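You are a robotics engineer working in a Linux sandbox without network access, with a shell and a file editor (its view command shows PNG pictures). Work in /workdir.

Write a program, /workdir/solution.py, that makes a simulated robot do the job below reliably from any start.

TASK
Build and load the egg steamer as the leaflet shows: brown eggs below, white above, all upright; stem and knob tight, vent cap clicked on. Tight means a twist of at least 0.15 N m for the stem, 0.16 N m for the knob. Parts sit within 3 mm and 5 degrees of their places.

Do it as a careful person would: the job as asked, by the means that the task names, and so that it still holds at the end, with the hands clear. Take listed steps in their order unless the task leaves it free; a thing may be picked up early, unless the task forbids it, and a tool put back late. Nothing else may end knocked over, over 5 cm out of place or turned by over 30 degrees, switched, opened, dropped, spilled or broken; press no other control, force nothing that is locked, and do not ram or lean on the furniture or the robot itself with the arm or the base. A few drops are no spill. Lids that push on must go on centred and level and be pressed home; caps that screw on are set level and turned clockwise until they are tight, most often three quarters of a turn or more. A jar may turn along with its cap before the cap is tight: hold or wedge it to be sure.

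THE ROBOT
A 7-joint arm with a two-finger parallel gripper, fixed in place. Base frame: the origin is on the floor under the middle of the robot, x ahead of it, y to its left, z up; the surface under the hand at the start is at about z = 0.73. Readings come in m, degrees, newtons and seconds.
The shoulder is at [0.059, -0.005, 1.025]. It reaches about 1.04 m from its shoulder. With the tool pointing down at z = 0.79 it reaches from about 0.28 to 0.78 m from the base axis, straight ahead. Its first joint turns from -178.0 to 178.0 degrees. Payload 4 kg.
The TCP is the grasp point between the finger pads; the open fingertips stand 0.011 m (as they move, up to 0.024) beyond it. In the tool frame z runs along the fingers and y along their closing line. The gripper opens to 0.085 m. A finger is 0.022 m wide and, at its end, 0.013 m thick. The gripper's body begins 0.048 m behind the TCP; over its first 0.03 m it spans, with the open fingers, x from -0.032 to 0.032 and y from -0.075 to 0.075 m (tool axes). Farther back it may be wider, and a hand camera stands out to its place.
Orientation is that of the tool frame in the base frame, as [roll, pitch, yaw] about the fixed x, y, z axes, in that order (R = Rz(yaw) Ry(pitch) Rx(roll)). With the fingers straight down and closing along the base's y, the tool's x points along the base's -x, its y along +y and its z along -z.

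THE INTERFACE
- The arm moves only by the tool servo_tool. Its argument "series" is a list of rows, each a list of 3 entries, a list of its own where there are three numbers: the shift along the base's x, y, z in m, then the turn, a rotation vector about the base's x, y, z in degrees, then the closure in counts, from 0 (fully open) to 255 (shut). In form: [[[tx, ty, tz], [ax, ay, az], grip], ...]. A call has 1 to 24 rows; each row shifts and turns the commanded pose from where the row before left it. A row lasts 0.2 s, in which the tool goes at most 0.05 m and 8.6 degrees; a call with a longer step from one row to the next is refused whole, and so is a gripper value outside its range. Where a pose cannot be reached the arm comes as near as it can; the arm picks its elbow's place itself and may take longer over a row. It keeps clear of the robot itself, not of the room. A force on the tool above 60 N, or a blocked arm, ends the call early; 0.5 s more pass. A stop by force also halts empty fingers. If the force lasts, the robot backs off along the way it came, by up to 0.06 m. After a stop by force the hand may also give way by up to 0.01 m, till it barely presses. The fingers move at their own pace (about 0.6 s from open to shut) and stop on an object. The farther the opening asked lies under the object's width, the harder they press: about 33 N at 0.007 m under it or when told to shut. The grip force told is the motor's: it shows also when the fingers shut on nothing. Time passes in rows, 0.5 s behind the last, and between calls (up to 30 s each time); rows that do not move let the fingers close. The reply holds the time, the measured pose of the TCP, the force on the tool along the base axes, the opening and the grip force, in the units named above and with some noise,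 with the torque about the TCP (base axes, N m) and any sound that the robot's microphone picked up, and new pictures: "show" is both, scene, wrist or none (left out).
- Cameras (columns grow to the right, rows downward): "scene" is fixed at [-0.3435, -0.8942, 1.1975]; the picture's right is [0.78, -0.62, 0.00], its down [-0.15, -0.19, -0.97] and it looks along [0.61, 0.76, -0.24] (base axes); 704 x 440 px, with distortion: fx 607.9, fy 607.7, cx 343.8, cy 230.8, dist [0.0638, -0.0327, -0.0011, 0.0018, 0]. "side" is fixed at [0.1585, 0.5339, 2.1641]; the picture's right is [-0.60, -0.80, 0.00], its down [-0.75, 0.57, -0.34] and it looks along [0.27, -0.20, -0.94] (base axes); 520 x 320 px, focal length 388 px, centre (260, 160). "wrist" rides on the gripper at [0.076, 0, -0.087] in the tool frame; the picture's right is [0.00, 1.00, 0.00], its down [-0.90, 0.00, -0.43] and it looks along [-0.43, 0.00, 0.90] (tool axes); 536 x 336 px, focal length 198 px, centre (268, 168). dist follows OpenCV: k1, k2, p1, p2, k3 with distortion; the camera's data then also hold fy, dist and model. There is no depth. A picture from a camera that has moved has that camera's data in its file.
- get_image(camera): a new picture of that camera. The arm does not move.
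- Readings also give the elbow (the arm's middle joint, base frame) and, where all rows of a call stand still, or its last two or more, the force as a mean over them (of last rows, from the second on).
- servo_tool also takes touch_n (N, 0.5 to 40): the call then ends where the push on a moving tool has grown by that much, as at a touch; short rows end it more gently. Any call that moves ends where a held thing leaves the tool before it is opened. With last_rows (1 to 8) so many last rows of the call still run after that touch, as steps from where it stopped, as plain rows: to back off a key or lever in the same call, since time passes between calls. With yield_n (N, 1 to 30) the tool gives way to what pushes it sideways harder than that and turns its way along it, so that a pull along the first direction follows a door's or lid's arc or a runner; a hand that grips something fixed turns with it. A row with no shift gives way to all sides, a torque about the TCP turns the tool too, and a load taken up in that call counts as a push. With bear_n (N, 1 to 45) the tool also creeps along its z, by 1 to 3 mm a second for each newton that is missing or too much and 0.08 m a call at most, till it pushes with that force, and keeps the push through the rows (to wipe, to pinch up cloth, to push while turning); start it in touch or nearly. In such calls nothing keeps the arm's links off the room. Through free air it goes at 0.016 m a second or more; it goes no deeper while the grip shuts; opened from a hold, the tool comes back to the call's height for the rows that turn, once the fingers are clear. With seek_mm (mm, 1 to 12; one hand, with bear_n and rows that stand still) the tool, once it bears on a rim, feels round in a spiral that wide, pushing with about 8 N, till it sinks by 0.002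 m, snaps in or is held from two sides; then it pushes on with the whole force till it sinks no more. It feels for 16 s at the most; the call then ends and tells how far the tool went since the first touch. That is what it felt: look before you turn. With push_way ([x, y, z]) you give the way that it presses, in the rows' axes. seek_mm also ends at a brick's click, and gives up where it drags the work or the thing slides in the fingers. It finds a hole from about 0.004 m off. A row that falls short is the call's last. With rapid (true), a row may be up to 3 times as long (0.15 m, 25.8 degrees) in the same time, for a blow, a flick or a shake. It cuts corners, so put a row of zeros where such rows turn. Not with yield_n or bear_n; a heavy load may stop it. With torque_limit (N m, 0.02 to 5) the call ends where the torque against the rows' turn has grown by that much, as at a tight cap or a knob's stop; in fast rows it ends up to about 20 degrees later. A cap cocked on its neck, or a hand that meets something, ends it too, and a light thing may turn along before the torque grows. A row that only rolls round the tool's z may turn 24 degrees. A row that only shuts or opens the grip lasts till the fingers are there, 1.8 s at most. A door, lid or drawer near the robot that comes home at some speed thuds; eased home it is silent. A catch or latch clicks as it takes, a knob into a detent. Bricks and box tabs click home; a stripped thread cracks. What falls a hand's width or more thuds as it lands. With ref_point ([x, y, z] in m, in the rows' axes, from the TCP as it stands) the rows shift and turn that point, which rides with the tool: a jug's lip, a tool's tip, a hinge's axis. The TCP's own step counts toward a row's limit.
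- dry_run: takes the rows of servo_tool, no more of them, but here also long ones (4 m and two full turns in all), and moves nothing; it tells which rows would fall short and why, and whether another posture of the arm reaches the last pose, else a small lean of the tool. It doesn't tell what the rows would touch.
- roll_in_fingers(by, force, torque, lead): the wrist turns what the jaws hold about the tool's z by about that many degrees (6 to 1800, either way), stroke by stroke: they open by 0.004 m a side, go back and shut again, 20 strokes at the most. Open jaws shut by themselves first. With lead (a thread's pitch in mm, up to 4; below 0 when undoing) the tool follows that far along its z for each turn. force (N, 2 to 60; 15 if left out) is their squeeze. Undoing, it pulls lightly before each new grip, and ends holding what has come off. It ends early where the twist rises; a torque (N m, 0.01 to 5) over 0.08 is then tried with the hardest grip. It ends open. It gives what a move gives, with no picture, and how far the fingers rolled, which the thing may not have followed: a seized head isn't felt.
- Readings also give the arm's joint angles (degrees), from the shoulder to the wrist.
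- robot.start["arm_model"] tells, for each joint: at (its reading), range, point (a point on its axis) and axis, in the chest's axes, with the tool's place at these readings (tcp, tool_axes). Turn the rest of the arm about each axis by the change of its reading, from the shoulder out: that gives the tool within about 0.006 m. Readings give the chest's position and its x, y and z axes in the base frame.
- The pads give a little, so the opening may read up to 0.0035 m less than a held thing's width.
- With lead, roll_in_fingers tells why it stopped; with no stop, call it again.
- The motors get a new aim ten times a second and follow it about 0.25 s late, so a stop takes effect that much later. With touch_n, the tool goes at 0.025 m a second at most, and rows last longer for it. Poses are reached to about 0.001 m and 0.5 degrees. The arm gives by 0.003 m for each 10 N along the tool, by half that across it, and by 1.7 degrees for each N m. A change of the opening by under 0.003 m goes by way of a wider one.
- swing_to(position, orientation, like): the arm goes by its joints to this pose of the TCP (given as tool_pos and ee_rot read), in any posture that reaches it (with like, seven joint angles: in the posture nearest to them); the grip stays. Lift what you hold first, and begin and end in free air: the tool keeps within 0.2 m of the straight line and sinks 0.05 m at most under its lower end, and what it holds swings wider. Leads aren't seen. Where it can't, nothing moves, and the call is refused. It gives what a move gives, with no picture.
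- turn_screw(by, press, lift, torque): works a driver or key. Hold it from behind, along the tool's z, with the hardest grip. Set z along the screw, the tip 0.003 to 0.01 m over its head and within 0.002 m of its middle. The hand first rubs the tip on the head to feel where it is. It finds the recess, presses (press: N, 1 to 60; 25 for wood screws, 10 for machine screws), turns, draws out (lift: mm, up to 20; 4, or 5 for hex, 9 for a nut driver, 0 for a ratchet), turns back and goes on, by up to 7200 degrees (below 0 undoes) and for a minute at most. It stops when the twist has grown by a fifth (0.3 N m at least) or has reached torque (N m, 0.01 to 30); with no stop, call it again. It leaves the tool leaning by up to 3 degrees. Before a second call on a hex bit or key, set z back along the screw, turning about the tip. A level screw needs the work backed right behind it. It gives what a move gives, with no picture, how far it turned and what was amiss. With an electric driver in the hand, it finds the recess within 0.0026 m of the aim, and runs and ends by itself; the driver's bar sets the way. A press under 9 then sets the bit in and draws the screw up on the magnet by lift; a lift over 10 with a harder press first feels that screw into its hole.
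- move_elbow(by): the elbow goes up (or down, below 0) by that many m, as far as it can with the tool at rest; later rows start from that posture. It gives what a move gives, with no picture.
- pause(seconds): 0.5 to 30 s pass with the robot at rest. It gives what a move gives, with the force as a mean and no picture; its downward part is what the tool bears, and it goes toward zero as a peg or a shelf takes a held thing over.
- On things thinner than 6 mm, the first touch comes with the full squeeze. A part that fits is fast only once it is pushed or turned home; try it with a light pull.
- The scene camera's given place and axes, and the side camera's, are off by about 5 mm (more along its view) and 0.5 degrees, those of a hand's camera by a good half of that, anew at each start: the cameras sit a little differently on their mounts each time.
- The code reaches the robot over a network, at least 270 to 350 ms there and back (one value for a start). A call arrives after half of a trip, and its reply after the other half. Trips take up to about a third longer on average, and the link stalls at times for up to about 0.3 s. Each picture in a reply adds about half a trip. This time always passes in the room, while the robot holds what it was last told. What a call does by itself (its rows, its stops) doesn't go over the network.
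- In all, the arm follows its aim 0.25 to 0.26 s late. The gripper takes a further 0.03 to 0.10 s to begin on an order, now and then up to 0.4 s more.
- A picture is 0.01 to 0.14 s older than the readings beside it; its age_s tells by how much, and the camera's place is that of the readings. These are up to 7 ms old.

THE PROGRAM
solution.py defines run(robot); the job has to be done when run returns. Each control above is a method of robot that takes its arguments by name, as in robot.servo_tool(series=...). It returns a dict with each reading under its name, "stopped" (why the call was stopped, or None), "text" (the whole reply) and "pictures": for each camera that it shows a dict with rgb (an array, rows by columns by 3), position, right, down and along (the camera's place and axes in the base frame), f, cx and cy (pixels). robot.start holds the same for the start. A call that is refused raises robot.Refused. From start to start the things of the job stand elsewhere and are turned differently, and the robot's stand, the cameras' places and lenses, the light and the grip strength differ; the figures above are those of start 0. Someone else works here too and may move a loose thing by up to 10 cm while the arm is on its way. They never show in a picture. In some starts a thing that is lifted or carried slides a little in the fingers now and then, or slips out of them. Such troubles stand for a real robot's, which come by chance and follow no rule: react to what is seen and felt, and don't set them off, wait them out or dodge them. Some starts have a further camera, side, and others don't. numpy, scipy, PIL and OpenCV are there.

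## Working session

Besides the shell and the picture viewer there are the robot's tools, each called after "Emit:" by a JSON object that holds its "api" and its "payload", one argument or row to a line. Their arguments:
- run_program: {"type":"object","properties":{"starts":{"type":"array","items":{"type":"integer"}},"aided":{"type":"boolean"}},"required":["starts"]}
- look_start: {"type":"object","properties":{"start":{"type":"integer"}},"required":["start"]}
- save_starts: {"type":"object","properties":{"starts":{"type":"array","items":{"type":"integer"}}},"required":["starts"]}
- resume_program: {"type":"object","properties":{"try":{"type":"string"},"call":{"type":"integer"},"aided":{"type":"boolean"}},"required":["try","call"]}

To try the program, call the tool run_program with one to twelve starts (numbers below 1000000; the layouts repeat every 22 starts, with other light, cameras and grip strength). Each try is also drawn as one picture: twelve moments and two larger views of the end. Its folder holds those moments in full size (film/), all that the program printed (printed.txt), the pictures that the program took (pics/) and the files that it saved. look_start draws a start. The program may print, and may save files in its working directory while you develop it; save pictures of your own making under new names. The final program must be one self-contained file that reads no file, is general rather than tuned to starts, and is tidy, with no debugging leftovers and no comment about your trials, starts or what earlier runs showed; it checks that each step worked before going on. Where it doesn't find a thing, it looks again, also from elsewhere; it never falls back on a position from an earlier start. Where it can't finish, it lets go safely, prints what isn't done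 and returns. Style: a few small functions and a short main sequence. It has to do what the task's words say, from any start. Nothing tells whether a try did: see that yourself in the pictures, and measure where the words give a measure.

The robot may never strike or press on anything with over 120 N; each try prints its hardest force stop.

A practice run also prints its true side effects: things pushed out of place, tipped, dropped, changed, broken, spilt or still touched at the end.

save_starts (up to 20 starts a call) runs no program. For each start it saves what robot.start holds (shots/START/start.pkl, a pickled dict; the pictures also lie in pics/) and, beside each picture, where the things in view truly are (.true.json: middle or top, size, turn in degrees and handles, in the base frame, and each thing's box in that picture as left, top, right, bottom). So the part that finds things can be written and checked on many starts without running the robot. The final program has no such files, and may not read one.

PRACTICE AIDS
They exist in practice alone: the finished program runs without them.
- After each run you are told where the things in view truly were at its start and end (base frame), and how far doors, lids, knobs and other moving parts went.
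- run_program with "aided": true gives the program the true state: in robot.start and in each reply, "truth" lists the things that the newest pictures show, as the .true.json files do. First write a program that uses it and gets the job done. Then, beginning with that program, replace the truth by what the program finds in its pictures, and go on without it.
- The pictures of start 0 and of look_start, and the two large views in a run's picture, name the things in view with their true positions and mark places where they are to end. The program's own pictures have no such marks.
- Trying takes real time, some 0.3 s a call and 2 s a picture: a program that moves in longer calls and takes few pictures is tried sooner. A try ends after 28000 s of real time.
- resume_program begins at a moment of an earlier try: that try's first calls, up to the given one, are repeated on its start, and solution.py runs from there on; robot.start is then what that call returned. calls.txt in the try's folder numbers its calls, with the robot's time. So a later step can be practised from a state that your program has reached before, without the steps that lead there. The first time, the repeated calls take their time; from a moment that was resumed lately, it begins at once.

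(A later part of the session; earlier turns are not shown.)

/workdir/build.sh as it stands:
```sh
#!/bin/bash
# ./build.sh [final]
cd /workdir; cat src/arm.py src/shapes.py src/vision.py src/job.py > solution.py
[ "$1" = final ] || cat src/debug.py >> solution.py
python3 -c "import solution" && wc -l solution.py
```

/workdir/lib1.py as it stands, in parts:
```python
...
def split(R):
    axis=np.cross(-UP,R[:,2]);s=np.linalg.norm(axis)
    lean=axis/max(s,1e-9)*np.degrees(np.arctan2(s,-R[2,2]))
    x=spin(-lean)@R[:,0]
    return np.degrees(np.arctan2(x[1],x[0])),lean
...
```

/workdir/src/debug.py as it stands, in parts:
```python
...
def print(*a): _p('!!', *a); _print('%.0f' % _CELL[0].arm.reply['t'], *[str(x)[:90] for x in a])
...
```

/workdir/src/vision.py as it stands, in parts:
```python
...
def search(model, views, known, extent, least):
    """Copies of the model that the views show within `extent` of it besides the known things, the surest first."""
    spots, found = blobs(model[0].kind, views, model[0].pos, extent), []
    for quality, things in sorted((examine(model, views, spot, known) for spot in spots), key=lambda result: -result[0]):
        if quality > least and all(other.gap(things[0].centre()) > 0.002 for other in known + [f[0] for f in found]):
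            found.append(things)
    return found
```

```bash
cd /workdir && sed -n '/^def set_on/,/^def seats/p' src/job.py && ./build.sh && python3 -m pyflakes solution.py 2>&1 | head; rm -rf src_v5; cp -r src src_v5; df -h /workdir | tail -1; du -sh runs
```

```text
def set_on(cell, kind, top, seat):
    """Lowers a part over the steamer's middle from the height `top` to the height `seat` over its base part."""
    arm, base, pan = cell.arm, cell.base(), cell.built[0]
    views = cell.locate(base)
    thing = cell.fetch(kind)
    _, axes, _ = cell.plan_place([base.place(seat * UP)], bearing(pan.axes[:, 0]) + np.arange(0.0, 360.0, kind.period or 15))
    spot = base.place((top + 0.03) * UP) - axes @ cell.in_hand.pos
    if kind in (RACK, DOME):
        spot = cell.raised(spot, axes)
        beside = [spot + side * (spot[2] + 0.09 - base.pos[2]) * axes[:, 1] for side in (0.7, -0.7)]
        spot = min(beside, key=lambda pos: limit(strain(pos, axes)) + np.linalg.norm(pos - arm.pos))
    cell.travel(spot, axes)
    cell.confirm(base, views)
    yaw = bearing(cell.carried().axes[:, 0])
    axes = cell.upright(yaw + wrap(bearing(pan.axes[:, 0]) + DRAG - yaw, kind.period) if kind.period else yaw)
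    if kind in (RACK, DOME):
        arm.go(np.append((base.pos - axes @ cell.in_hand.pos)[:2], spot[2]), axes)
    arm.go(base.place((top + 0.006) * UP) - axes @ cell.in_hand.pos, axes)
    arm.settle(base.place((top + 0.003) * UP), cell.in_hand.pos)
    lower(cell, base.pos[2] + seat)
    cell.release()
    thing.axes = spin(bearing(thing.axes[:, 0]) * UP)
    cell.built.append(thing)
    try:
        verify(cell, base, seat, 0.005)
    except Trouble:
        cell.built.remove(thing)
        raise


def lower(cell, height):
    """Lowers the held part and pushes it lightly down to this height; where it stays caught, feels round for its seat."""
    arm = cell.arm

    def above():
        return cell.carried().pos[2] - height

    for allowed, push in ((0, {}), (0.002, {}), (0.0025, dict(seek_mm=3)), (0.0035, None)):
        if not arm.feel(arm.pos - (above() + 0.012) * UP, 3, 0.0015):
            break
        if 0 < allowed < abs(above()):
            cell.check_hold(cell.picture())
        if abs(above()) < allowed:
            return
        if push is not None:
            arm.stay(3, bear_n=8, push_way=[0, 0, -1], **push)
            arm.move([(arm.pos + 0.003 * UP, arm.axes)])
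    caught_by_thread = cell.held.kind in (STEM, KNOB) and arm.feel(arm.pos + 0.012 * UP, 2.5, 0.0006)
    if not (caught_by_thread and arm.feel(arm.pos - 0.02 * UP, 3, 0.001)):
        raise Trouble(f"the {cell.held.kind.name} did not come to rest in its place")


def inspect(cell):
    """Measures the steamer from all round; returns the views."""
    base = cell.base()
    views = [cell.look(base.centre(), heading, side) for heading in (-60, 60) for side in (0.5, -0.5)]
    if not cell.update(base, views):
        raise Trouble("the steamer is not to be seen")
    for thing in (cell.built[0], base):
        cell.measure([thing], views, [0.001, 0.001, 0, 0, 0, 3])
    return views


def verify(cell, base, height, within):
    """Withdraws the hand and checks that the part set on last is seen at this height over `base`."""
    part = cell.built[-1]
    part.pos = base.place(height * UP)
    cell.withdraw()
    seen = cell.measure([part], inspect(cell), looseness(part.kind, 0.002, 3))
    if not seen or abs(part.pos[2] - base.pos[2] - height) > within:
        raise Trouble(f"the {part.kind.name} is not in its place")


def align(cell):
    """Turns the rack that was set on last until its holes lie toward the pan's handles as the leaflet shows."""
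    arm, pan, rack = cell.arm, cell.built[0], cell.base()
    for allowed in (1.3, 1.3, 1.6, 2.0, 2.5):
        views = inspect(cell)
        turn = wrap(bearing(pan.axes[:, 0]) + DRAG - bearing(rack.axes[:, 0]), RACK.period)
        if abs(turn) < allowed:
            return
        cell.reach(rack, hand_axes(azimuth(rack.pos)), views)
        cell.clasp(RACK)
        arm.go(arm.pos, spin(turn * UP) @ arm.axes)
        rack.axes = spin(turn * UP) @ rack.axes
        arm.fingers(RACK.grip[0] + SPARE)
        cell.withdraw()
    raise Trouble("the rack does not stay in line with the pan")


def centre(cell):
    """Shifts the dome until it stands in the middle of the pan."""
    arm, pan, dome = cell.arm, cell.built[0], cell.base()
    for allowed in (0.0018, 0.0018, 0.002, 0.0022, 0.0025):
        views = inspect(cell)
        if np.linalg.norm((dome.pos - pan.pos)[:2]) < allowed:
            return
        cell.reach(dome, hand_axes(azimuth(dome.pos)), views)
        cell.clasp(DOME)
        arm.settle(np.append(pan.pos[:2], arm.pos[2] + 0.004))
        arm.feel(arm.pos - 0.015 * UP, 3, 0.001)
        arm.fingers(DOME.grip[0] + SPARE)
        cell.withdraw()
    raise Trouble("the dome does not stay in the middle of the pan")


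def tighten(cell, torque):
    """Runs the part that was set on last down its thread, then twists it tight while pressing the pan onto the table."""
    arm, part = cell.arm, cell.built[-1]
    cell.reach(part, hand_axes(azimuth(part.pos)), cell.locate(cell.base()))
    for _ in range(5):
        if arm.read(arm.robot.roll_in_fingers(by=1800, force=15, torque=0.08, lead=1.25)):
            cell.clasp(part.kind, 0.012)
            arm.stay(3, bear_n=9)
            stopped = arm.follow([(arm.pos, spin(-angle * UP) @ arm.axes) for angle in range(1, 25)], torque_limit=torque)
            arm.fingers(part.kind.grip[0] + SPARE)
            if stopped and "torque" in stopped:
                return verify(cell, cell.base(), 0.022, 0.003)
            torque = max(torque - 0.02, 0.19)
    raise Trouble(f"the {part.kind.name} did not get tight")


def seats(rack):
1173 solution.py
python3.13: No module named pyflakes
/dev/vda        252G  4.2G   77G   6% /
2.6G	runs
```

Emit:
{"api": "run_program", "payload": {
  "starts": [64,65,66,67,69,73,76,79,80,82,83,84],
  "aided": true
}}

```text
start 64: the program ran to its end; ended at 2128 s after 982 calls; force stops 0; side effects: none; picture: runs/029_start64/film.png
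truly, at the start (base frame, m): steamer pan middle [0.488, 0.13, 0.757], turned -90.0 degrees; egg rack middle [0.677, 0.447, 0.741], turned -90.0 degrees; egg rack middle [0.663, 0.265, 0.741], turned -90.0 degrees; large egg middle [0.404, 0.566, 0.758], turned -94.0 degrees; large egg middle [0.544, 0.509, 0.758], turned 176.0 degrees; large egg middle [0.406, 0.368, 0.765], turned -90.0 degrees; large egg middle [0.406, 0.305, 0.765], turned -90.0 degrees; large egg middle [0.47, 0.493, 0.765], turned -90.0 degrees; large egg middle [0.474, 0.572, 0.758], turned -5.0 degrees; large egg middle [0.659, 0.582, 0.758], turned 137.0 degrees; large egg middle [0.642, 0.106, 0.758], turned 85.0 degrees; steamer dome middle [0.624, -0.137, 0.81], turned 57.0 degrees; stem middle [0.361, -0.02, 0.769], turned -84.0 degrees; knob middle [0.431, -0.053, 0.74], turned -138.0 degrees; vent cap middle [0.391, -0.143, 0.737], turned 171.0 degrees; egg holder middle [0.438, 0.399, 0.74], turned -90.0 degrees
truly, at the end (base frame, m): steamer pan middle [0.49, 0.132, 0.757], turned -89.0 degrees; egg rack middle [0.489, 0.133, 0.828], turned -179.0 degrees; egg rack middle [0.489, 0.132, 0.761], turned -179.0 degrees; large egg middle [0.45, 0.17, 0.767], turned 170.0 degrees; large egg middle [0.452, 0.093, 0.767], turned -168.0 degrees; large egg middle [0.528, 0.095, 0.767], turned 170.0 degrees; large egg middle [0.527, 0.171, 0.767], turned -123.0 degrees; large egg middle [0.45, 0.171, 0.835], turned -31.0 degrees; large egg middle [0.452, 0.094, 0.834], turned -123.0 degrees; large egg middle [0.527, 0.171, 0.835], turned -161.0 degrees; large egg middle [0.528, 0.095, 0.835], turned 115.0 degrees; steamer dome middle [0.489, 0.132, 0.832], turned 50.0 degrees; stem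 middle [0.49, 0.132, 0.811], turned -111.0 degrees; knob middle [0.49, 0.132, 0.849], turned -147.0 degrees; vent cap middle [0.489, 0.132, 0.913], turned 172.0 degrees; leaflet middle [0.901, 0.092, 0.863], turned -91.0 degrees
wall 2777

start 65: the program ran to its end; ended at 1802 s after 792 calls; force stops 0; side effects: none; picture: runs/029_start65/film.png
truly, at the start (base frame, m): steamer pan middle [0.518, 0.092, 0.757], turned -84.0 degrees; egg rack middle [0.759, 0.429, 0.741], turned 98.0 degrees; egg rack middle [0.727, 0.208, 0.741], turned -97.0 degrees; large egg middle [0.498, 0.532, 0.758], turned -4.0 degrees; large egg middle [0.609, 0.554, 0.758], turned 153.0 degrees; large egg middle [0.621, 0.366, 0.758], turned 24.0 degrees; large egg middle [0.471, 0.275, 0.765], turned -90.0 degrees; large egg middle [0.423, 0.527, 0.758], turned 64.0 degrees; large egg middle [0.396, 0.458, 0.758], turned -1.0 degrees; large egg middle [0.412, 0.348, 0.758], turned 7.0 degrees; large egg middle [0.609, 0.455, 0.758], turned 1.0 degrees; steamer dome middle [0.611, -0.228, 0.81], turned -91.0 degrees; stem middle [0.449, -0.188, 0.769], turned 177.0 degrees; knob middle [0.597, -0.1, 0.74], turned -15.0 degrees; vent cap middle [0.67, 0.07, 0.737], turned -47.0 degrees; egg holder middle [0.503, 0.37, 0.74], turned -90.0 degrees
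truly, at the end (base frame, m): steamer pan middle [0.519, 0.091, 0.757], turned -84.0 degrees; egg rack middle [0.518, 0.091, 0.828], turned 94.0 degrees; egg rack middle [0.519, 0.091, 0.761], turned -174.0 degrees; large egg middle [0.561, 0.057, 0.767], turned 40.0 degrees; large egg middle [0.485, 0.049, 0.767], turned 130.0 degrees; large egg middle [0.477, 0.125, 0.768], turned -49.0 degrees; large egg middle [0.553, 0.133, 0.767], turned -95.0 degrees; large egg middle [0.483, 0.05, 0.835], turned 48.0 degrees; large egg middle [0.559, 0.056, 0.835], turned 92.0 degrees; large egg middle [0.477, 0.126, 0.835], turned -72.0 degrees; large egg middle [0.553, 0.132, 0.835], turned -105.0 degrees; steamer dome middle [0.518, 0.091, 0.832], turned -88.0 degrees; stem middle [0.519, 0.091, 0.811], turned -143.0 degrees; knob middle [0.519, 0.091, 0.849], turned -35.0 degrees; vent cap middle [0.518, 0.091, 0.913], turned -43.0 degrees; leaflet middle [0.946, 0.1, 0.863], turned -93.0 degrees
wall 2353

start 66: the program ran to its end; ended at 1793 s after 832 calls; force stops 0; side effects: none; picture: runs/029_start66/film.png
truly, at the start (base frame, m): steamer pan middle [0.513, 0.086, 0.757], turned -91.0 degrees; egg rack middle [0.704, 0.484, 0.741], turned 83.0 degrees; egg rack middle [0.723, 0.237, 0.741], turned -92.0 degrees; large egg middle [0.471, 0.464, 0.765], turned -90.0 degrees; large egg middle [0.471, 0.401, 0.765], turned -90.0 degrees; large egg middle [0.471, 0.338, 0.765], turned -90.0 degrees; large egg middle [0.471, 0.275, 0.765], turned -90.0 degrees; large egg middle [0.493, 0.522, 0.758], turned -179.0 degrees; large egg middle [0.535, 0.401, 0.765], turned -90.0 degrees; large egg middle [0.409, 0.496, 0.758], turned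 82.0 degrees; large egg middle [0.535, 0.275, 0.765], turned -90.0 degrees; steamer dome middle [0.693, -0.197, 0.81], turned -113.0 degrees; stem middle [0.446, -0.108, 0.769], turned -54.0 degrees; knob middle [0.652, 0.037, 0.74], turned -69.0 degrees; vent cap middle [0.527, -0.177, 0.737], turned 175.0 degrees; egg holder middle [0.503, 0.37, 0.74], turned -90.0 degrees
truly, at the end (base frame, m): steamer pan middle [0.514, 0.085, 0.757], turned -92.0 degrees; egg rack middle [0.515, 0.085, 0.828], turned -3.0 degrees; egg rack middle [0.514, 0.086, 0.761], turned 179.0 degrees; large egg middle [0.476, 0.048, 0.768], turned -162.0 degrees; large egg middle [0.477, 0.125, 0.767], turned -12.0 degrees; large egg middle [0.552, 0.047, 0.767], turned 168.0 degrees; large egg middle [0.553, 0.124, 0.768], turned -96.0 degrees; large egg middle [0.555, 0.122, 0.834], turned -13.0 degrees; large egg middle [0.475, 0.049, 0.835], turned -30.0 degrees; large egg middle [0.551, 0.045, 0.835], turned -11.0 degrees; large egg middle [0.479, 0.125, 0.835], turned -120.0 degrees; steamer dome middle [0.515, 0.084, 0.832], turned -117.0 degrees; stem middle [0.514, 0.085, 0.811], turned -67.0 degrees; knob middle [0.514, 0.085, 0.849], turned -84.0 degrees; vent cap middle [0.515, 0.084, 0.912], turned 177.0 degrees; leaflet middle [0.938, 0.036, 0.863], turned -88.0 degrees
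1618 Setback: the fingers did not get the vent cap
wall 2478

start 67: the program ran to its end; ended at 2026 s after 899 calls; force stops 0; side effects: none; picture: runs/029_start67/film.png
truly, at the start (base frame, m): steamer pan middle [0.563, 0.116, 0.757], turned -94.0 degrees; egg rack middle [0.816, 0.478, 0.741], turned -30.0 degrees; egg rack middle [0.786, 0.233, 0.741], turned -92.0 degrees; large egg middle [0.471, 0.588, 0.758], turned -90.0 degrees; large egg middle [0.46, 0.45, 0.758], turned -179.0 degrees; large egg middle [0.548, 0.385, 0.765], turned -96.0 degrees; large egg middle [0.541, 0.322, 0.765], turned -96.0 degrees; large egg middle [0.539, 0.606, 0.758], turned 113.0 degrees; large egg middle [0.641, 0.582, 0.758], turned 0.0 degrees; large egg middle [0.611, 0.378, 0.765], turned -96.0 degrees; large egg middle [0.444, 0.53, 0.751], turned 79.0 degrees; steamer dome middle [0.71, -0.146, 0.81], turned -7.0 degrees; stem middle [0.738, 0.008, 0.769], turned -150.0 degrees; knob middle [0.524, -0.058, 0.74], turned -152.0 degrees; vent cap middle [0.555, -0.133, 0.737], turned -52.0 degrees; egg holder middle [0.583, 0.413, 0.74], turned -96.0 degrees
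truly, at the end (base frame, m): steamer pan middle [0.561, 0.118, 0.757], turned -94.0 degrees; egg rack middle [0.561, 0.119, 0.828], turned -4.0 degrees; egg rack middle [0.561, 0.119, 0.761], turned -4.0 degrees; large egg middle [0.52, 0.083, 0.767], turned -105.0 degrees; large egg middle [0.601, 0.154, 0.768], turned -160.0 degrees; large egg middle [0.597, 0.078, 0.767], turned -172.0 degrees; large egg middle [0.525, 0.159, 0.767], turned -82.0 degrees; large egg middle [0.52, 0.084, 0.834], turned 96.0 degrees; large egg middle [0.602, 0.153, 0.835], turned -170.0 degrees; large egg middle [0.526, 0.16, 0.835], turned -170.0 degrees; large egg middle [0.596, 0.078, 0.835], turned 143.0 degrees; steamer dome middle [0.561, 0.117, 0.832], turned -9.0 degrees; stem middle [0.561, 0.118, 0.811], turned -163.0 degrees; knob middle [0.561, 0.118, 0.849], turned -161.0 degrees; vent cap middle [0.561, 0.117, 0.912], turned -57.0 degrees; leaflet middle [0.985, 0.085, 0.863], turned -90.0 degrees
wall 2597

start 69: the program ran to its end; ended at 1993 s after 892 calls; force stops 0; side effects: none; picture: runs/029_start69/film.png
truly, at the start (base frame, m): steamer pan middle [0.488, 0.13, 0.757], turned -90.0 degrees; egg rack middle [0.714, 0.526, 0.741], turned 120.0 degrees; egg rack middle [0.669, 0.261, 0.741], turned -89.0 degrees; large egg middle [0.429, 0.504, 0.765], turned -91.0 degrees; large egg middle [0.515, 0.587, 0.758], turned 40.0 degrees; large egg middle [0.428, 0.378, 0.765], turned -91.0 degrees; large egg middle [0.427, 0.315, 0.765], turned -91.0 degrees; large egg middle [0.359, 0.42, 0.758], turned 2.0 degrees; large egg middle [0.492, 0.441, 0.765], turned -91.0 degrees; large egg middle [0.492, 0.378, 0.765], turned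 -91.0 degrees; large egg middle [0.491, 0.315, 0.765], turned -91.0 degrees; steamer dome middle [0.596, -0.17, 0.81], turned 180.0 degrees; stem middle [0.36, 0.032, 0.769], turned 69.0 degrees; knob middle [0.409, -0.121, 0.74], turned -1.0 degrees; vent cap middle [0.534, -0.036, 0.737], turned -129.0 degrees; egg holder middle [0.46, 0.41, 0.74], turned -91.0 degrees
truly, at the end (base frame, m): steamer pan middle [0.487, 0.13, 0.757], turned -90.0 degrees; egg rack middle [0.487, 0.131, 0.828], turned 179.0 degrees; egg rack middle [0.487, 0.131, 0.761], turned -180.0 degrees; large egg middle [0.449, 0.169, 0.767], turned -11.0 degrees; large egg middle [0.449, 0.093, 0.768], turned 23.0 degrees; large egg middle [0.525, 0.093, 0.768], turned -153.0 degrees; large egg middle [0.525, 0.169, 0.768], turned -92.0 degrees; large egg middle [0.45, 0.169, 0.835], turned -26.0 degrees; large egg middle [0.526, 0.168, 0.835], turned 172.0 degrees; large egg middle [0.448, 0.093, 0.835], turned -77.0 degrees; large egg middle [0.525, 0.092, 0.835], turned -115.0 degrees; steamer dome middle [0.486, 0.132, 0.832], turned 179.0 degrees; stem middle [0.487, 0.13, 0.811], turned 44.0 degrees; knob middle [0.487, 0.13, 0.849], turned -7.0 degrees; vent cap middle [0.487, 0.132, 0.913], turned -114.0 degrees; leaflet middle [0.888, 0.062, 0.863], turned -85.0 degrees
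153 Setback: the fingers did not get the rack
750 Setback: the arm was stopped (stopped in row 3: the held thing left the tool; the commande
wall 2512

start 73: the program ran to its end; ended at 1960 s after 921 calls; force stops 0; side effects: none; picture: runs/029_start73/film.png
truly, at the start (base frame, m): steamer pan middle [0.459, 0.107, 0.757], turned -93.0 degrees; egg rack middle [0.776, 0.486, 0.741], turned -83.0 degrees; egg rack middle [0.663, 0.265, 0.741], turned -90.0 degrees; large egg middle [0.421, 0.514, 0.765], turned -90.0 degrees; large egg middle [0.421, 0.451, 0.765], turned -90.0 degrees; large egg middle [0.361, 0.494, 0.758], turned -172.0 degrees; large egg middle [0.421, 0.325, 0.765], turned -90.0 degrees; large egg middle [0.597, 0.463, 0.751], turned -79.0 degrees; large egg middle [0.434, 0.591, 0.758], turned 156.0 degrees; large egg middle [0.609, 0.555, 0.758], turned -148.0 degrees; large egg middle [0.485, 0.325, 0.765], turned -90.0 degrees; steamer dome middle [0.615, -0.151, 0.81], turned -163.0 degrees; stem middle [0.617, 0.108, 0.769], turned -34.0 degrees; knob middle [0.449, -0.16, 0.74], turned -9.0 degrees; vent cap middle [0.398, -0.068, 0.737], turned -163.0 degrees; egg holder middle [0.453, 0.42, 0.74], turned -90.0 degrees
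truly, at the end (base frame, m): steamer pan middle [0.456, 0.107, 0.757], turned -93.0 degrees; egg rack middle [0.455, 0.106, 0.828], turned 177.0 degrees; egg rack middle [0.455, 0.107, 0.761], turned 178.0 degrees; large egg middle [0.415, 0.07, 0.767], turned -104.0 degrees; large egg middle [0.418, 0.146, 0.767], turned -36.0 degrees; large egg middle [0.491, 0.067, 0.768], turned 164.0 degrees; large egg middle [0.495, 0.143, 0.768], turned -96.0 degrees; large egg middle [0.491, 0.066, 0.835], turned -3.0 degrees; large egg middle [0.415, 0.07, 0.835], turned 152.0 degrees; large egg middle [0.496, 0.142, 0.835], turned 77.0 degrees; large egg middle [0.419, 0.147, 0.835], turned 6.0 degrees; steamer dome middle [0.456, 0.107, 0.832], turned -167.0 degrees; stem middle [0.456, 0.107, 0.811], turned -46.0 degrees; knob middle [0.456, 0.107, 0.849], turned -42.0 degrees; vent cap middle [0.456, 0.107, 0.912], turned -165.0 degrees; leaflet middle [0.881, 0.158, 0.863], turned -96.0 degrees
wall 2563

start 76: the program ran to its end; ended at 2195 s after 966 calls; force stops 0; side effects: none; picture: runs/029_start76/film.png
truly, at the start (base frame, m): steamer pan middle [0.438, 0.08, 0.757], turned -90.0 degrees; egg rack middle [0.556, 0.401, 0.741], turned -89.0 degrees; egg rack middle [0.613, 0.215, 0.741], turned -90.0 degrees; large egg middle [0.351, 0.443, 0.765], turned -91.0 degrees; large egg middle [0.35, 0.38, 0.765], turned -91.0 degrees; large egg middle [0.35, 0.317, 0.765], turned -91.0 degrees; large egg middle [0.338, 0.534, 0.758], turned 39.0 degrees; large egg middle [0.57, 0.539, 0.758], turned -28.0 degrees; large egg middle [0.414, 0.379, 0.765], turned -91.0 degrees; large egg middle [0.413, 0.538, 0.758], turned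 146.0 degrees; large egg middle [0.413, 0.253, 0.765], turned -91.0 degrees; steamer dome middle [0.571, -0.166, 0.81], turned 82.0 degrees; stem middle [0.396, -0.223, 0.769], turned -34.0 degrees; knob middle [0.4, -0.282, 0.74], turned 16.0 degrees; vent cap middle [0.319, -0.116, 0.737], turned 32.0 degrees; egg holder middle [0.382, 0.348, 0.74], turned -91.0 degrees
truly, at the end (base frame, m): steamer pan middle [0.436, 0.078, 0.757], turned -90.0 degrees; egg rack middle [0.436, 0.077, 0.828], turned -89.0 degrees; egg rack middle [0.435, 0.078, 0.761], turned -90.0 degrees; large egg middle [0.397, 0.116, 0.767], turned -34.0 degrees; large egg middle [0.473, 0.039, 0.767], turned -101.0 degrees; large egg middle [0.473, 0.116, 0.767], turned -101.0 degrees; large egg middle [0.397, 0.039, 0.767], turned 11.0 degrees; large egg middle [0.473, 0.116, 0.834], turned -10.0 degrees; large egg middle [0.475, 0.04, 0.835], turned -31.0 degrees; large egg middle [0.398, 0.038, 0.835], turned 78.0 degrees; large egg middle [0.397, 0.115, 0.835], turned 163.0 degrees; steamer dome middle [0.436, 0.079, 0.832], turned 72.0 degrees; stem middle [0.436, 0.078, 0.811], turned -57.0 degrees; knob middle [0.436, 0.078, 0.849], turned 8.0 degrees; vent cap middle [0.436, 0.079, 0.912], turned 29.0 degrees; leaflet middle [0.815, 0.025, 0.863], turned -89.0 degrees
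1476 Setback: the white egg has left the fingers
1911 Setback: the arm was stopped (stopped in row 2: the held thing left the tool; the commande
wall 2821

start 79: the program ran to its end; ended at 1430 s after 729 calls; force stops 0; side effects: none; picture: runs/029_start79/film.png
truly, at the start (base frame, m): steamer pan middle [0.537, 0.133, 0.757], turned 82.0 degrees; egg rack middle [0.795, 0.53, 0.741], turned -158.0 degrees; egg rack middle [0.78, 0.27, 0.741], turned -92.0 degrees; large egg middle [0.464, 0.494, 0.758], turned -87.0 degrees; large egg middle [0.521, 0.451, 0.765], turned -90.0 degrees; large egg middle [0.521, 0.388, 0.765], turned -90.0 degrees; large egg middle [0.521, 0.325, 0.765], turned -90.0 degrees; large egg middle [0.565, 0.576, 0.758], turned -119.0 degrees; large egg middle [0.585, 0.451, 0.765], turned -90.0 degrees; large egg middle [0.585, 0.388, 0.765], turned -90.0 degrees; large egg middle [0.585, 0.325, 0.765], turned -90.0 degrees; steamer dome middle [0.734, -0.126, 0.81], turned -100.0 degrees; stem middle [0.502, -0.239, 0.769], turned 48.0 degrees; knob middle [0.596, -0.134, 0.74], turned -13.0 degrees; vent cap middle [0.56, -0.068, 0.737], turned -5.0 degrees; red checked towel middle [0.561, -0.374, 0.75]
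truly, at the end (base frame, m): steamer pan middle [0.536, 0.133, 0.757], turned 81.0 degrees; egg rack middle [0.537, 0.134, 0.828], turned -97.0 degrees; egg rack middle [0.536, 0.133, 0.761], turned -7.0 degrees; large egg middle [0.579, 0.166, 0.768], turned -164.0 degrees; large egg middle [0.493, 0.1, 0.768], turned -75.0 degrees; large egg middle [0.569, 0.091, 0.768], turned -12.0 degrees; large egg middle [0.503, 0.176, 0.767], turned -175.0 degrees; large egg middle [0.565, 0.576, 0.758], turned -119.0 degrees; large egg middle [0.582, 0.447, 0.765], turned -89.0 degrees; large egg middle [0.583, 0.384, 0.765], turned -89.0 degrees; large egg middle [0.585, 0.321, 0.765], turned -89.0 degrees; steamer dome middle [0.734, -0.126, 0.81], turned -100.0 degrees; stem middle [0.536, 0.133, 0.811], turned 28.0 degrees; knob middle [0.596, -0.134, 0.74], turned -13.0 degrees; vent cap middle [0.56, -0.068, 0.737], turned -5.0 degrees; leaflet middle [0.998, 0.046, 0.863], turned -91.0 degrees
1083 Setback: the rack is not in its place
1169 Setback: the rack is not in its place
1255 Setback: the rack is not in its place
1344 Setback: the rack is not in its place
1425 Setback: the rack is not in its place
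1425 Not done: upper rack, lining up the upper rack, knob, tightening the knob, white eggs, dome, centrin
wall 1817

start 80: the program ran to its end; ended at 1824 s after 813 calls; force stops 0; side effects: none; picture: runs/029_start80/film.png
truly, at the start (base frame, m): steamer pan middle [0.294, -0.311, 0.757], turned -139.0 degrees; egg rack middle [0.766, -0.275, 0.741], turned 69.0 degrees; egg rack middle [0.515, -0.352, 0.741], turned -135.0 degrees; large egg middle [0.601, -0.136, 0.758], turned 30.0 degrees; large egg middle [0.542, 0.069, 0.758], turned -102.0 degrees; large egg middle [0.422, -0.092, 0.765], turned -132.0 degrees; large egg middle [0.401, -0.469, 0.758], turned 7.0 degrees; large egg middle [0.554, -0.042, 0.765], turned -132.0 degrees; large egg middle [0.511, -0.088, 0.765], turned -132.0 degrees; large egg middle [0.662, -0.045, 0.758], turned 143.0 degrees; large egg middle [0.469, -0.135, 0.765], turned 37.0 degrees; steamer dome middle [0.236, -0.627, 0.81], turned -148.0 degrees; stem middle [-0.01, -0.557, 0.769], turned -115.0 degrees; knob middle [0.108, -0.48, 0.74], turned -70.0 degrees; vent cap middle [-0.008, -0.488, 0.737], turned -93.0 degrees; red checked towel middle [-0.079, -0.661, 0.75]
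truly, at the end (base frame, m): steamer pan middle [0.297, -0.312, 0.757], turned -139.0 degrees; egg rack middle [0.297, -0.312, 0.828], turned -50.0 degrees; egg rack middle [0.297, -0.313, 0.761], turned -138.0 degrees; large egg middle [0.243, -0.31, 0.768], turned 17.0 degrees; large egg middle [0.294, -0.367, 0.767], turned -104.0 degrees; large egg middle [0.35, -0.316, 0.768], turned -125.0 degrees; large egg middle [0.3, -0.259, 0.768], turned 20.0 degrees; large egg middle [0.244, -0.308, 0.835], turned -116.0 degrees; large egg middle [0.293, -0.366, 0.835], turned -85.0 degrees; large egg middle [0.351, -0.316, 0.835], turned 113.0 degrees; large egg middle [0.302, -0.258, 0.835], turned 67.0 degrees; steamer dome middle [0.297, -0.313, 0.832], turned -153.0 degrees; stem middle [0.297, -0.312, 0.811], turned -147.0 degrees; knob middle [0.297, -0.312, 0.849], turned -115.0 degrees; vent cap middle [0.297, -0.313, 0.912], turned -70.0 degrees; leaflet middle [0.52, -0.697, 0.863], turned -135.0 degrees
wall 2393

start 82: the program ran to its end; ended at 1741 s after 758 calls; force stops 0; side effects: none; picture: runs/029_start82/film.png
truly, at the start (base frame, m): steamer pan middle [0.515, 0.067, 0.757], turned -89.0 degrees; egg rack middle [0.708, 0.431, 0.741], turned -60.0 degrees; egg rack middle [0.713, 0.215, 0.741], turned -90.0 degrees; large egg middle [0.471, 0.464, 0.765], turned -90.0 degrees; large egg middle [0.471, 0.401, 0.765], turned -90.0 degrees; large egg middle [0.471, 0.338, 0.765], turned -90.0 degrees; large egg middle [0.412, 0.269, 0.758], turned 9.0 degrees; large egg middle [0.593, 0.261, 0.758], turned -1.0 degrees; large egg middle [0.454, 0.545, 0.758], turned -48.0 degrees; large egg middle [0.535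, 0.338, 0.765], turned -90.0 degrees; large egg middle [0.535, 0.275, 0.765], turned -90.0 degrees; steamer dome middle [0.65, -0.179, 0.81], turned 170.0 degrees; stem middle [0.446, -0.123, 0.769], turned 28.0 degrees; knob middle [0.468, -0.23, 0.74], turned 111.0 degrees; vent cap middle [0.458, -0.294, 0.737], turned 19.0 degrees; egg holder middle [0.503, 0.37, 0.74], turned -90.0 degrees
truly, at the end (base frame, m): steamer pan middle [0.515, 0.066, 0.757], turned -89.0 degrees; egg rack middle [0.514, 0.065, 0.828], turned -1.0 degrees; egg rack middle [0.514, 0.066, 0.761], turned -179.0 degrees; large egg middle [0.477, 0.027, 0.768], turned -93.0 degrees; large egg middle [0.552, 0.104, 0.767], turned -101.0 degrees; large egg middle [0.476, 0.104, 0.768], turned -92.0 degrees; large egg middle [0.553, 0.028, 0.768], turned -24.0 degrees; large egg middle [0.476, 0.028, 0.835], turned -98.0 degrees; large egg middle [0.553, 0.103, 0.835], turned -68.0 degrees; large egg middle [0.552, 0.027, 0.835], turned -24.0 degrees; large egg middle [0.477, 0.104, 0.835], turned -118.0 degrees; steamer dome middle [0.514, 0.066, 0.832], turned 170.0 degrees; stem middle [0.515, 0.066, 0.811], turned 18.0 degrees; knob middle [0.515, 0.066, 0.849], turned 104.0 degrees; vent cap middle [0.514, 0.066, 0.912], turned 20.0 degrees; leaflet middle [0.927, 0.035, 0.863], turned -94.0 degrees
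wall 2392

start 83: the program ran to its end; ended at 1997 s after 909 calls; force stops 0; side effects: none; picture: runs/029_start83/film.png
truly, at the start (base frame, m): steamer pan middle [0.463, 0.079, 0.757], turned -92.0 degrees; egg rack middle [0.692, 0.434, 0.741], turned 80.0 degrees; egg rack middle [0.693, 0.216, 0.741], turned -84.0 degrees; large egg middle [0.424, 0.454, 0.765], turned -88.0 degrees; large egg middle [0.426, 0.391, 0.765], turned -88.0 degrees; large egg middle [0.428, 0.328, 0.765], turned -88.0 degrees; large egg middle [0.415, 0.532, 0.758], turned 93.0 degrees; large egg middle [0.488, 0.456, 0.765], turned -88.0 degrees; large egg middle [0.363, 0.316, 0.758], turned 92.0 degrees; large egg middle [0.492, 0.33, 0.765], turned -88.0 degrees; large egg middle [0.493, 0.267, 0.765], turned -88.0 degrees; steamer dome middle [0.574, -0.188, 0.81], turned 86.0 degrees; stem middle [0.609, -0.05, 0.769], turned -157.0 degrees; knob middle [0.384, -0.086, 0.74], turned 65.0 degrees; vent cap middle [0.407, -0.282, 0.737], turned 54.0 degrees; egg holder middle [0.459, 0.361, 0.74], turned -88.0 degrees
truly, at the end (base frame, m): steamer pan middle [0.462, 0.077, 0.757], turned -92.0 degrees; egg rack middle [0.461, 0.076, 0.828], turned -2.0 degrees; egg rack middle [0.461, 0.076, 0.761], turned 179.0 degrees; large egg middle [0.424, 0.115, 0.767], turned -170.0 degrees; large egg middle [0.499, 0.037, 0.768], turned -180.0 degrees; large egg middle [0.5, 0.113, 0.768], turned -81.0 degrees; large egg middle [0.423, 0.039, 0.767], turned 55.0 degrees; large egg middle [0.501, 0.112, 0.835], turned 128.0 degrees; large egg middle [0.425, 0.116, 0.835], turned 21.0 degrees; large egg middle [0.422, 0.039, 0.834], turned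 8.0 degrees; large egg middle [0.498, 0.036, 0.834], turned -104.0 degrees; steamer dome middle [0.462, 0.076, 0.832], turned 80.0 degrees; stem middle [0.462, 0.077, 0.811], turned -170.0 degrees; knob middle [0.462, 0.077, 0.849], turned 55.0 degrees; vent cap middle [0.462, 0.076, 0.912], turned 52.0 degrees; leaflet middle [0.905, 0.041, 0.863], turned -90.0 degrees
wall 2554

start 84: the program ran to its end; ended at 1808 s after 779 calls; force stops 0; side effects: none; picture: runs/029_start84/film.png
truly, at the start (base frame, m): steamer pan middle [0.488, 0.13, 0.757], turned -90.0 degrees; egg rack middle [0.711, 0.463, 0.741], turned -90.0 degrees; egg rack middle [0.663, 0.265, 0.741], turned -90.0 degrees; large egg middle [0.586, 0.56, 0.758], turned -96.0 degrees; large egg middle [0.483, 0.577, 0.758], turned -20.0 degrees; large egg middle [0.362, 0.478, 0.758], turned -172.0 degrees; large egg middle [0.365, 0.296, 0.758], turned 15.0 degrees; large egg middle [0.398, 0.58, 0.758], turned 105.0 degrees; large egg middle [0.498, 0.435, 0.765], turned -88.0 degrees; large egg middle [0.5, 0.372, 0.765], turned -88.0 degrees; large egg middle [0.503, 0.309, 0.765], turned -88.0 degrees; steamer dome middle [0.608, -0.118, 0.81], turned -89.0 degrees; stem middle [0.361, 0.102, 0.769], turned 94.0 degrees; knob middle [0.562, -0.249, 0.74], turned -10.0 degrees; vent cap middle [0.472, -0.142, 0.737], turned -37.0 degrees
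truly, at the end (base frame, m): steamer pan middle [0.487, 0.132, 0.757], turned -90.0 degrees; egg rack middle [0.486, 0.131, 0.828], turned 179.0 degrees; egg rack middle [0.486, 0.132, 0.761], turned -180.0 degrees; large egg middle [0.448, 0.093, 0.768], turned -67.0 degrees; large egg middle [0.448, 0.17, 0.768], turned -151.0 degrees; large egg middle [0.524, 0.17, 0.767], turned -101.0 degrees; large egg middle [0.525, 0.094, 0.768], turned -16.0 degrees; large egg middle [0.447, 0.094, 0.835], turned 101.0 degrees; large egg middle [0.525, 0.169, 0.835], turned 169.0 degrees; large egg middle [0.449, 0.17, 0.835], turned -85.0 degrees; large egg middle [0.523, 0.093, 0.835], turned -37.0 degrees; steamer dome middle [0.486, 0.133, 0.832], turned -93.0 degrees; stem middle [0.487, 0.132, 0.811], turned 65.0 degrees; knob middle [0.487, 0.132, 0.849], turned -23.0 degrees; vent cap middle [0.486, 0.133, 0.913], turned -41.0 degrees; leaflet middle [0.891, 0.071, 0.863], turned -90.0 degrees
wall 2436
```

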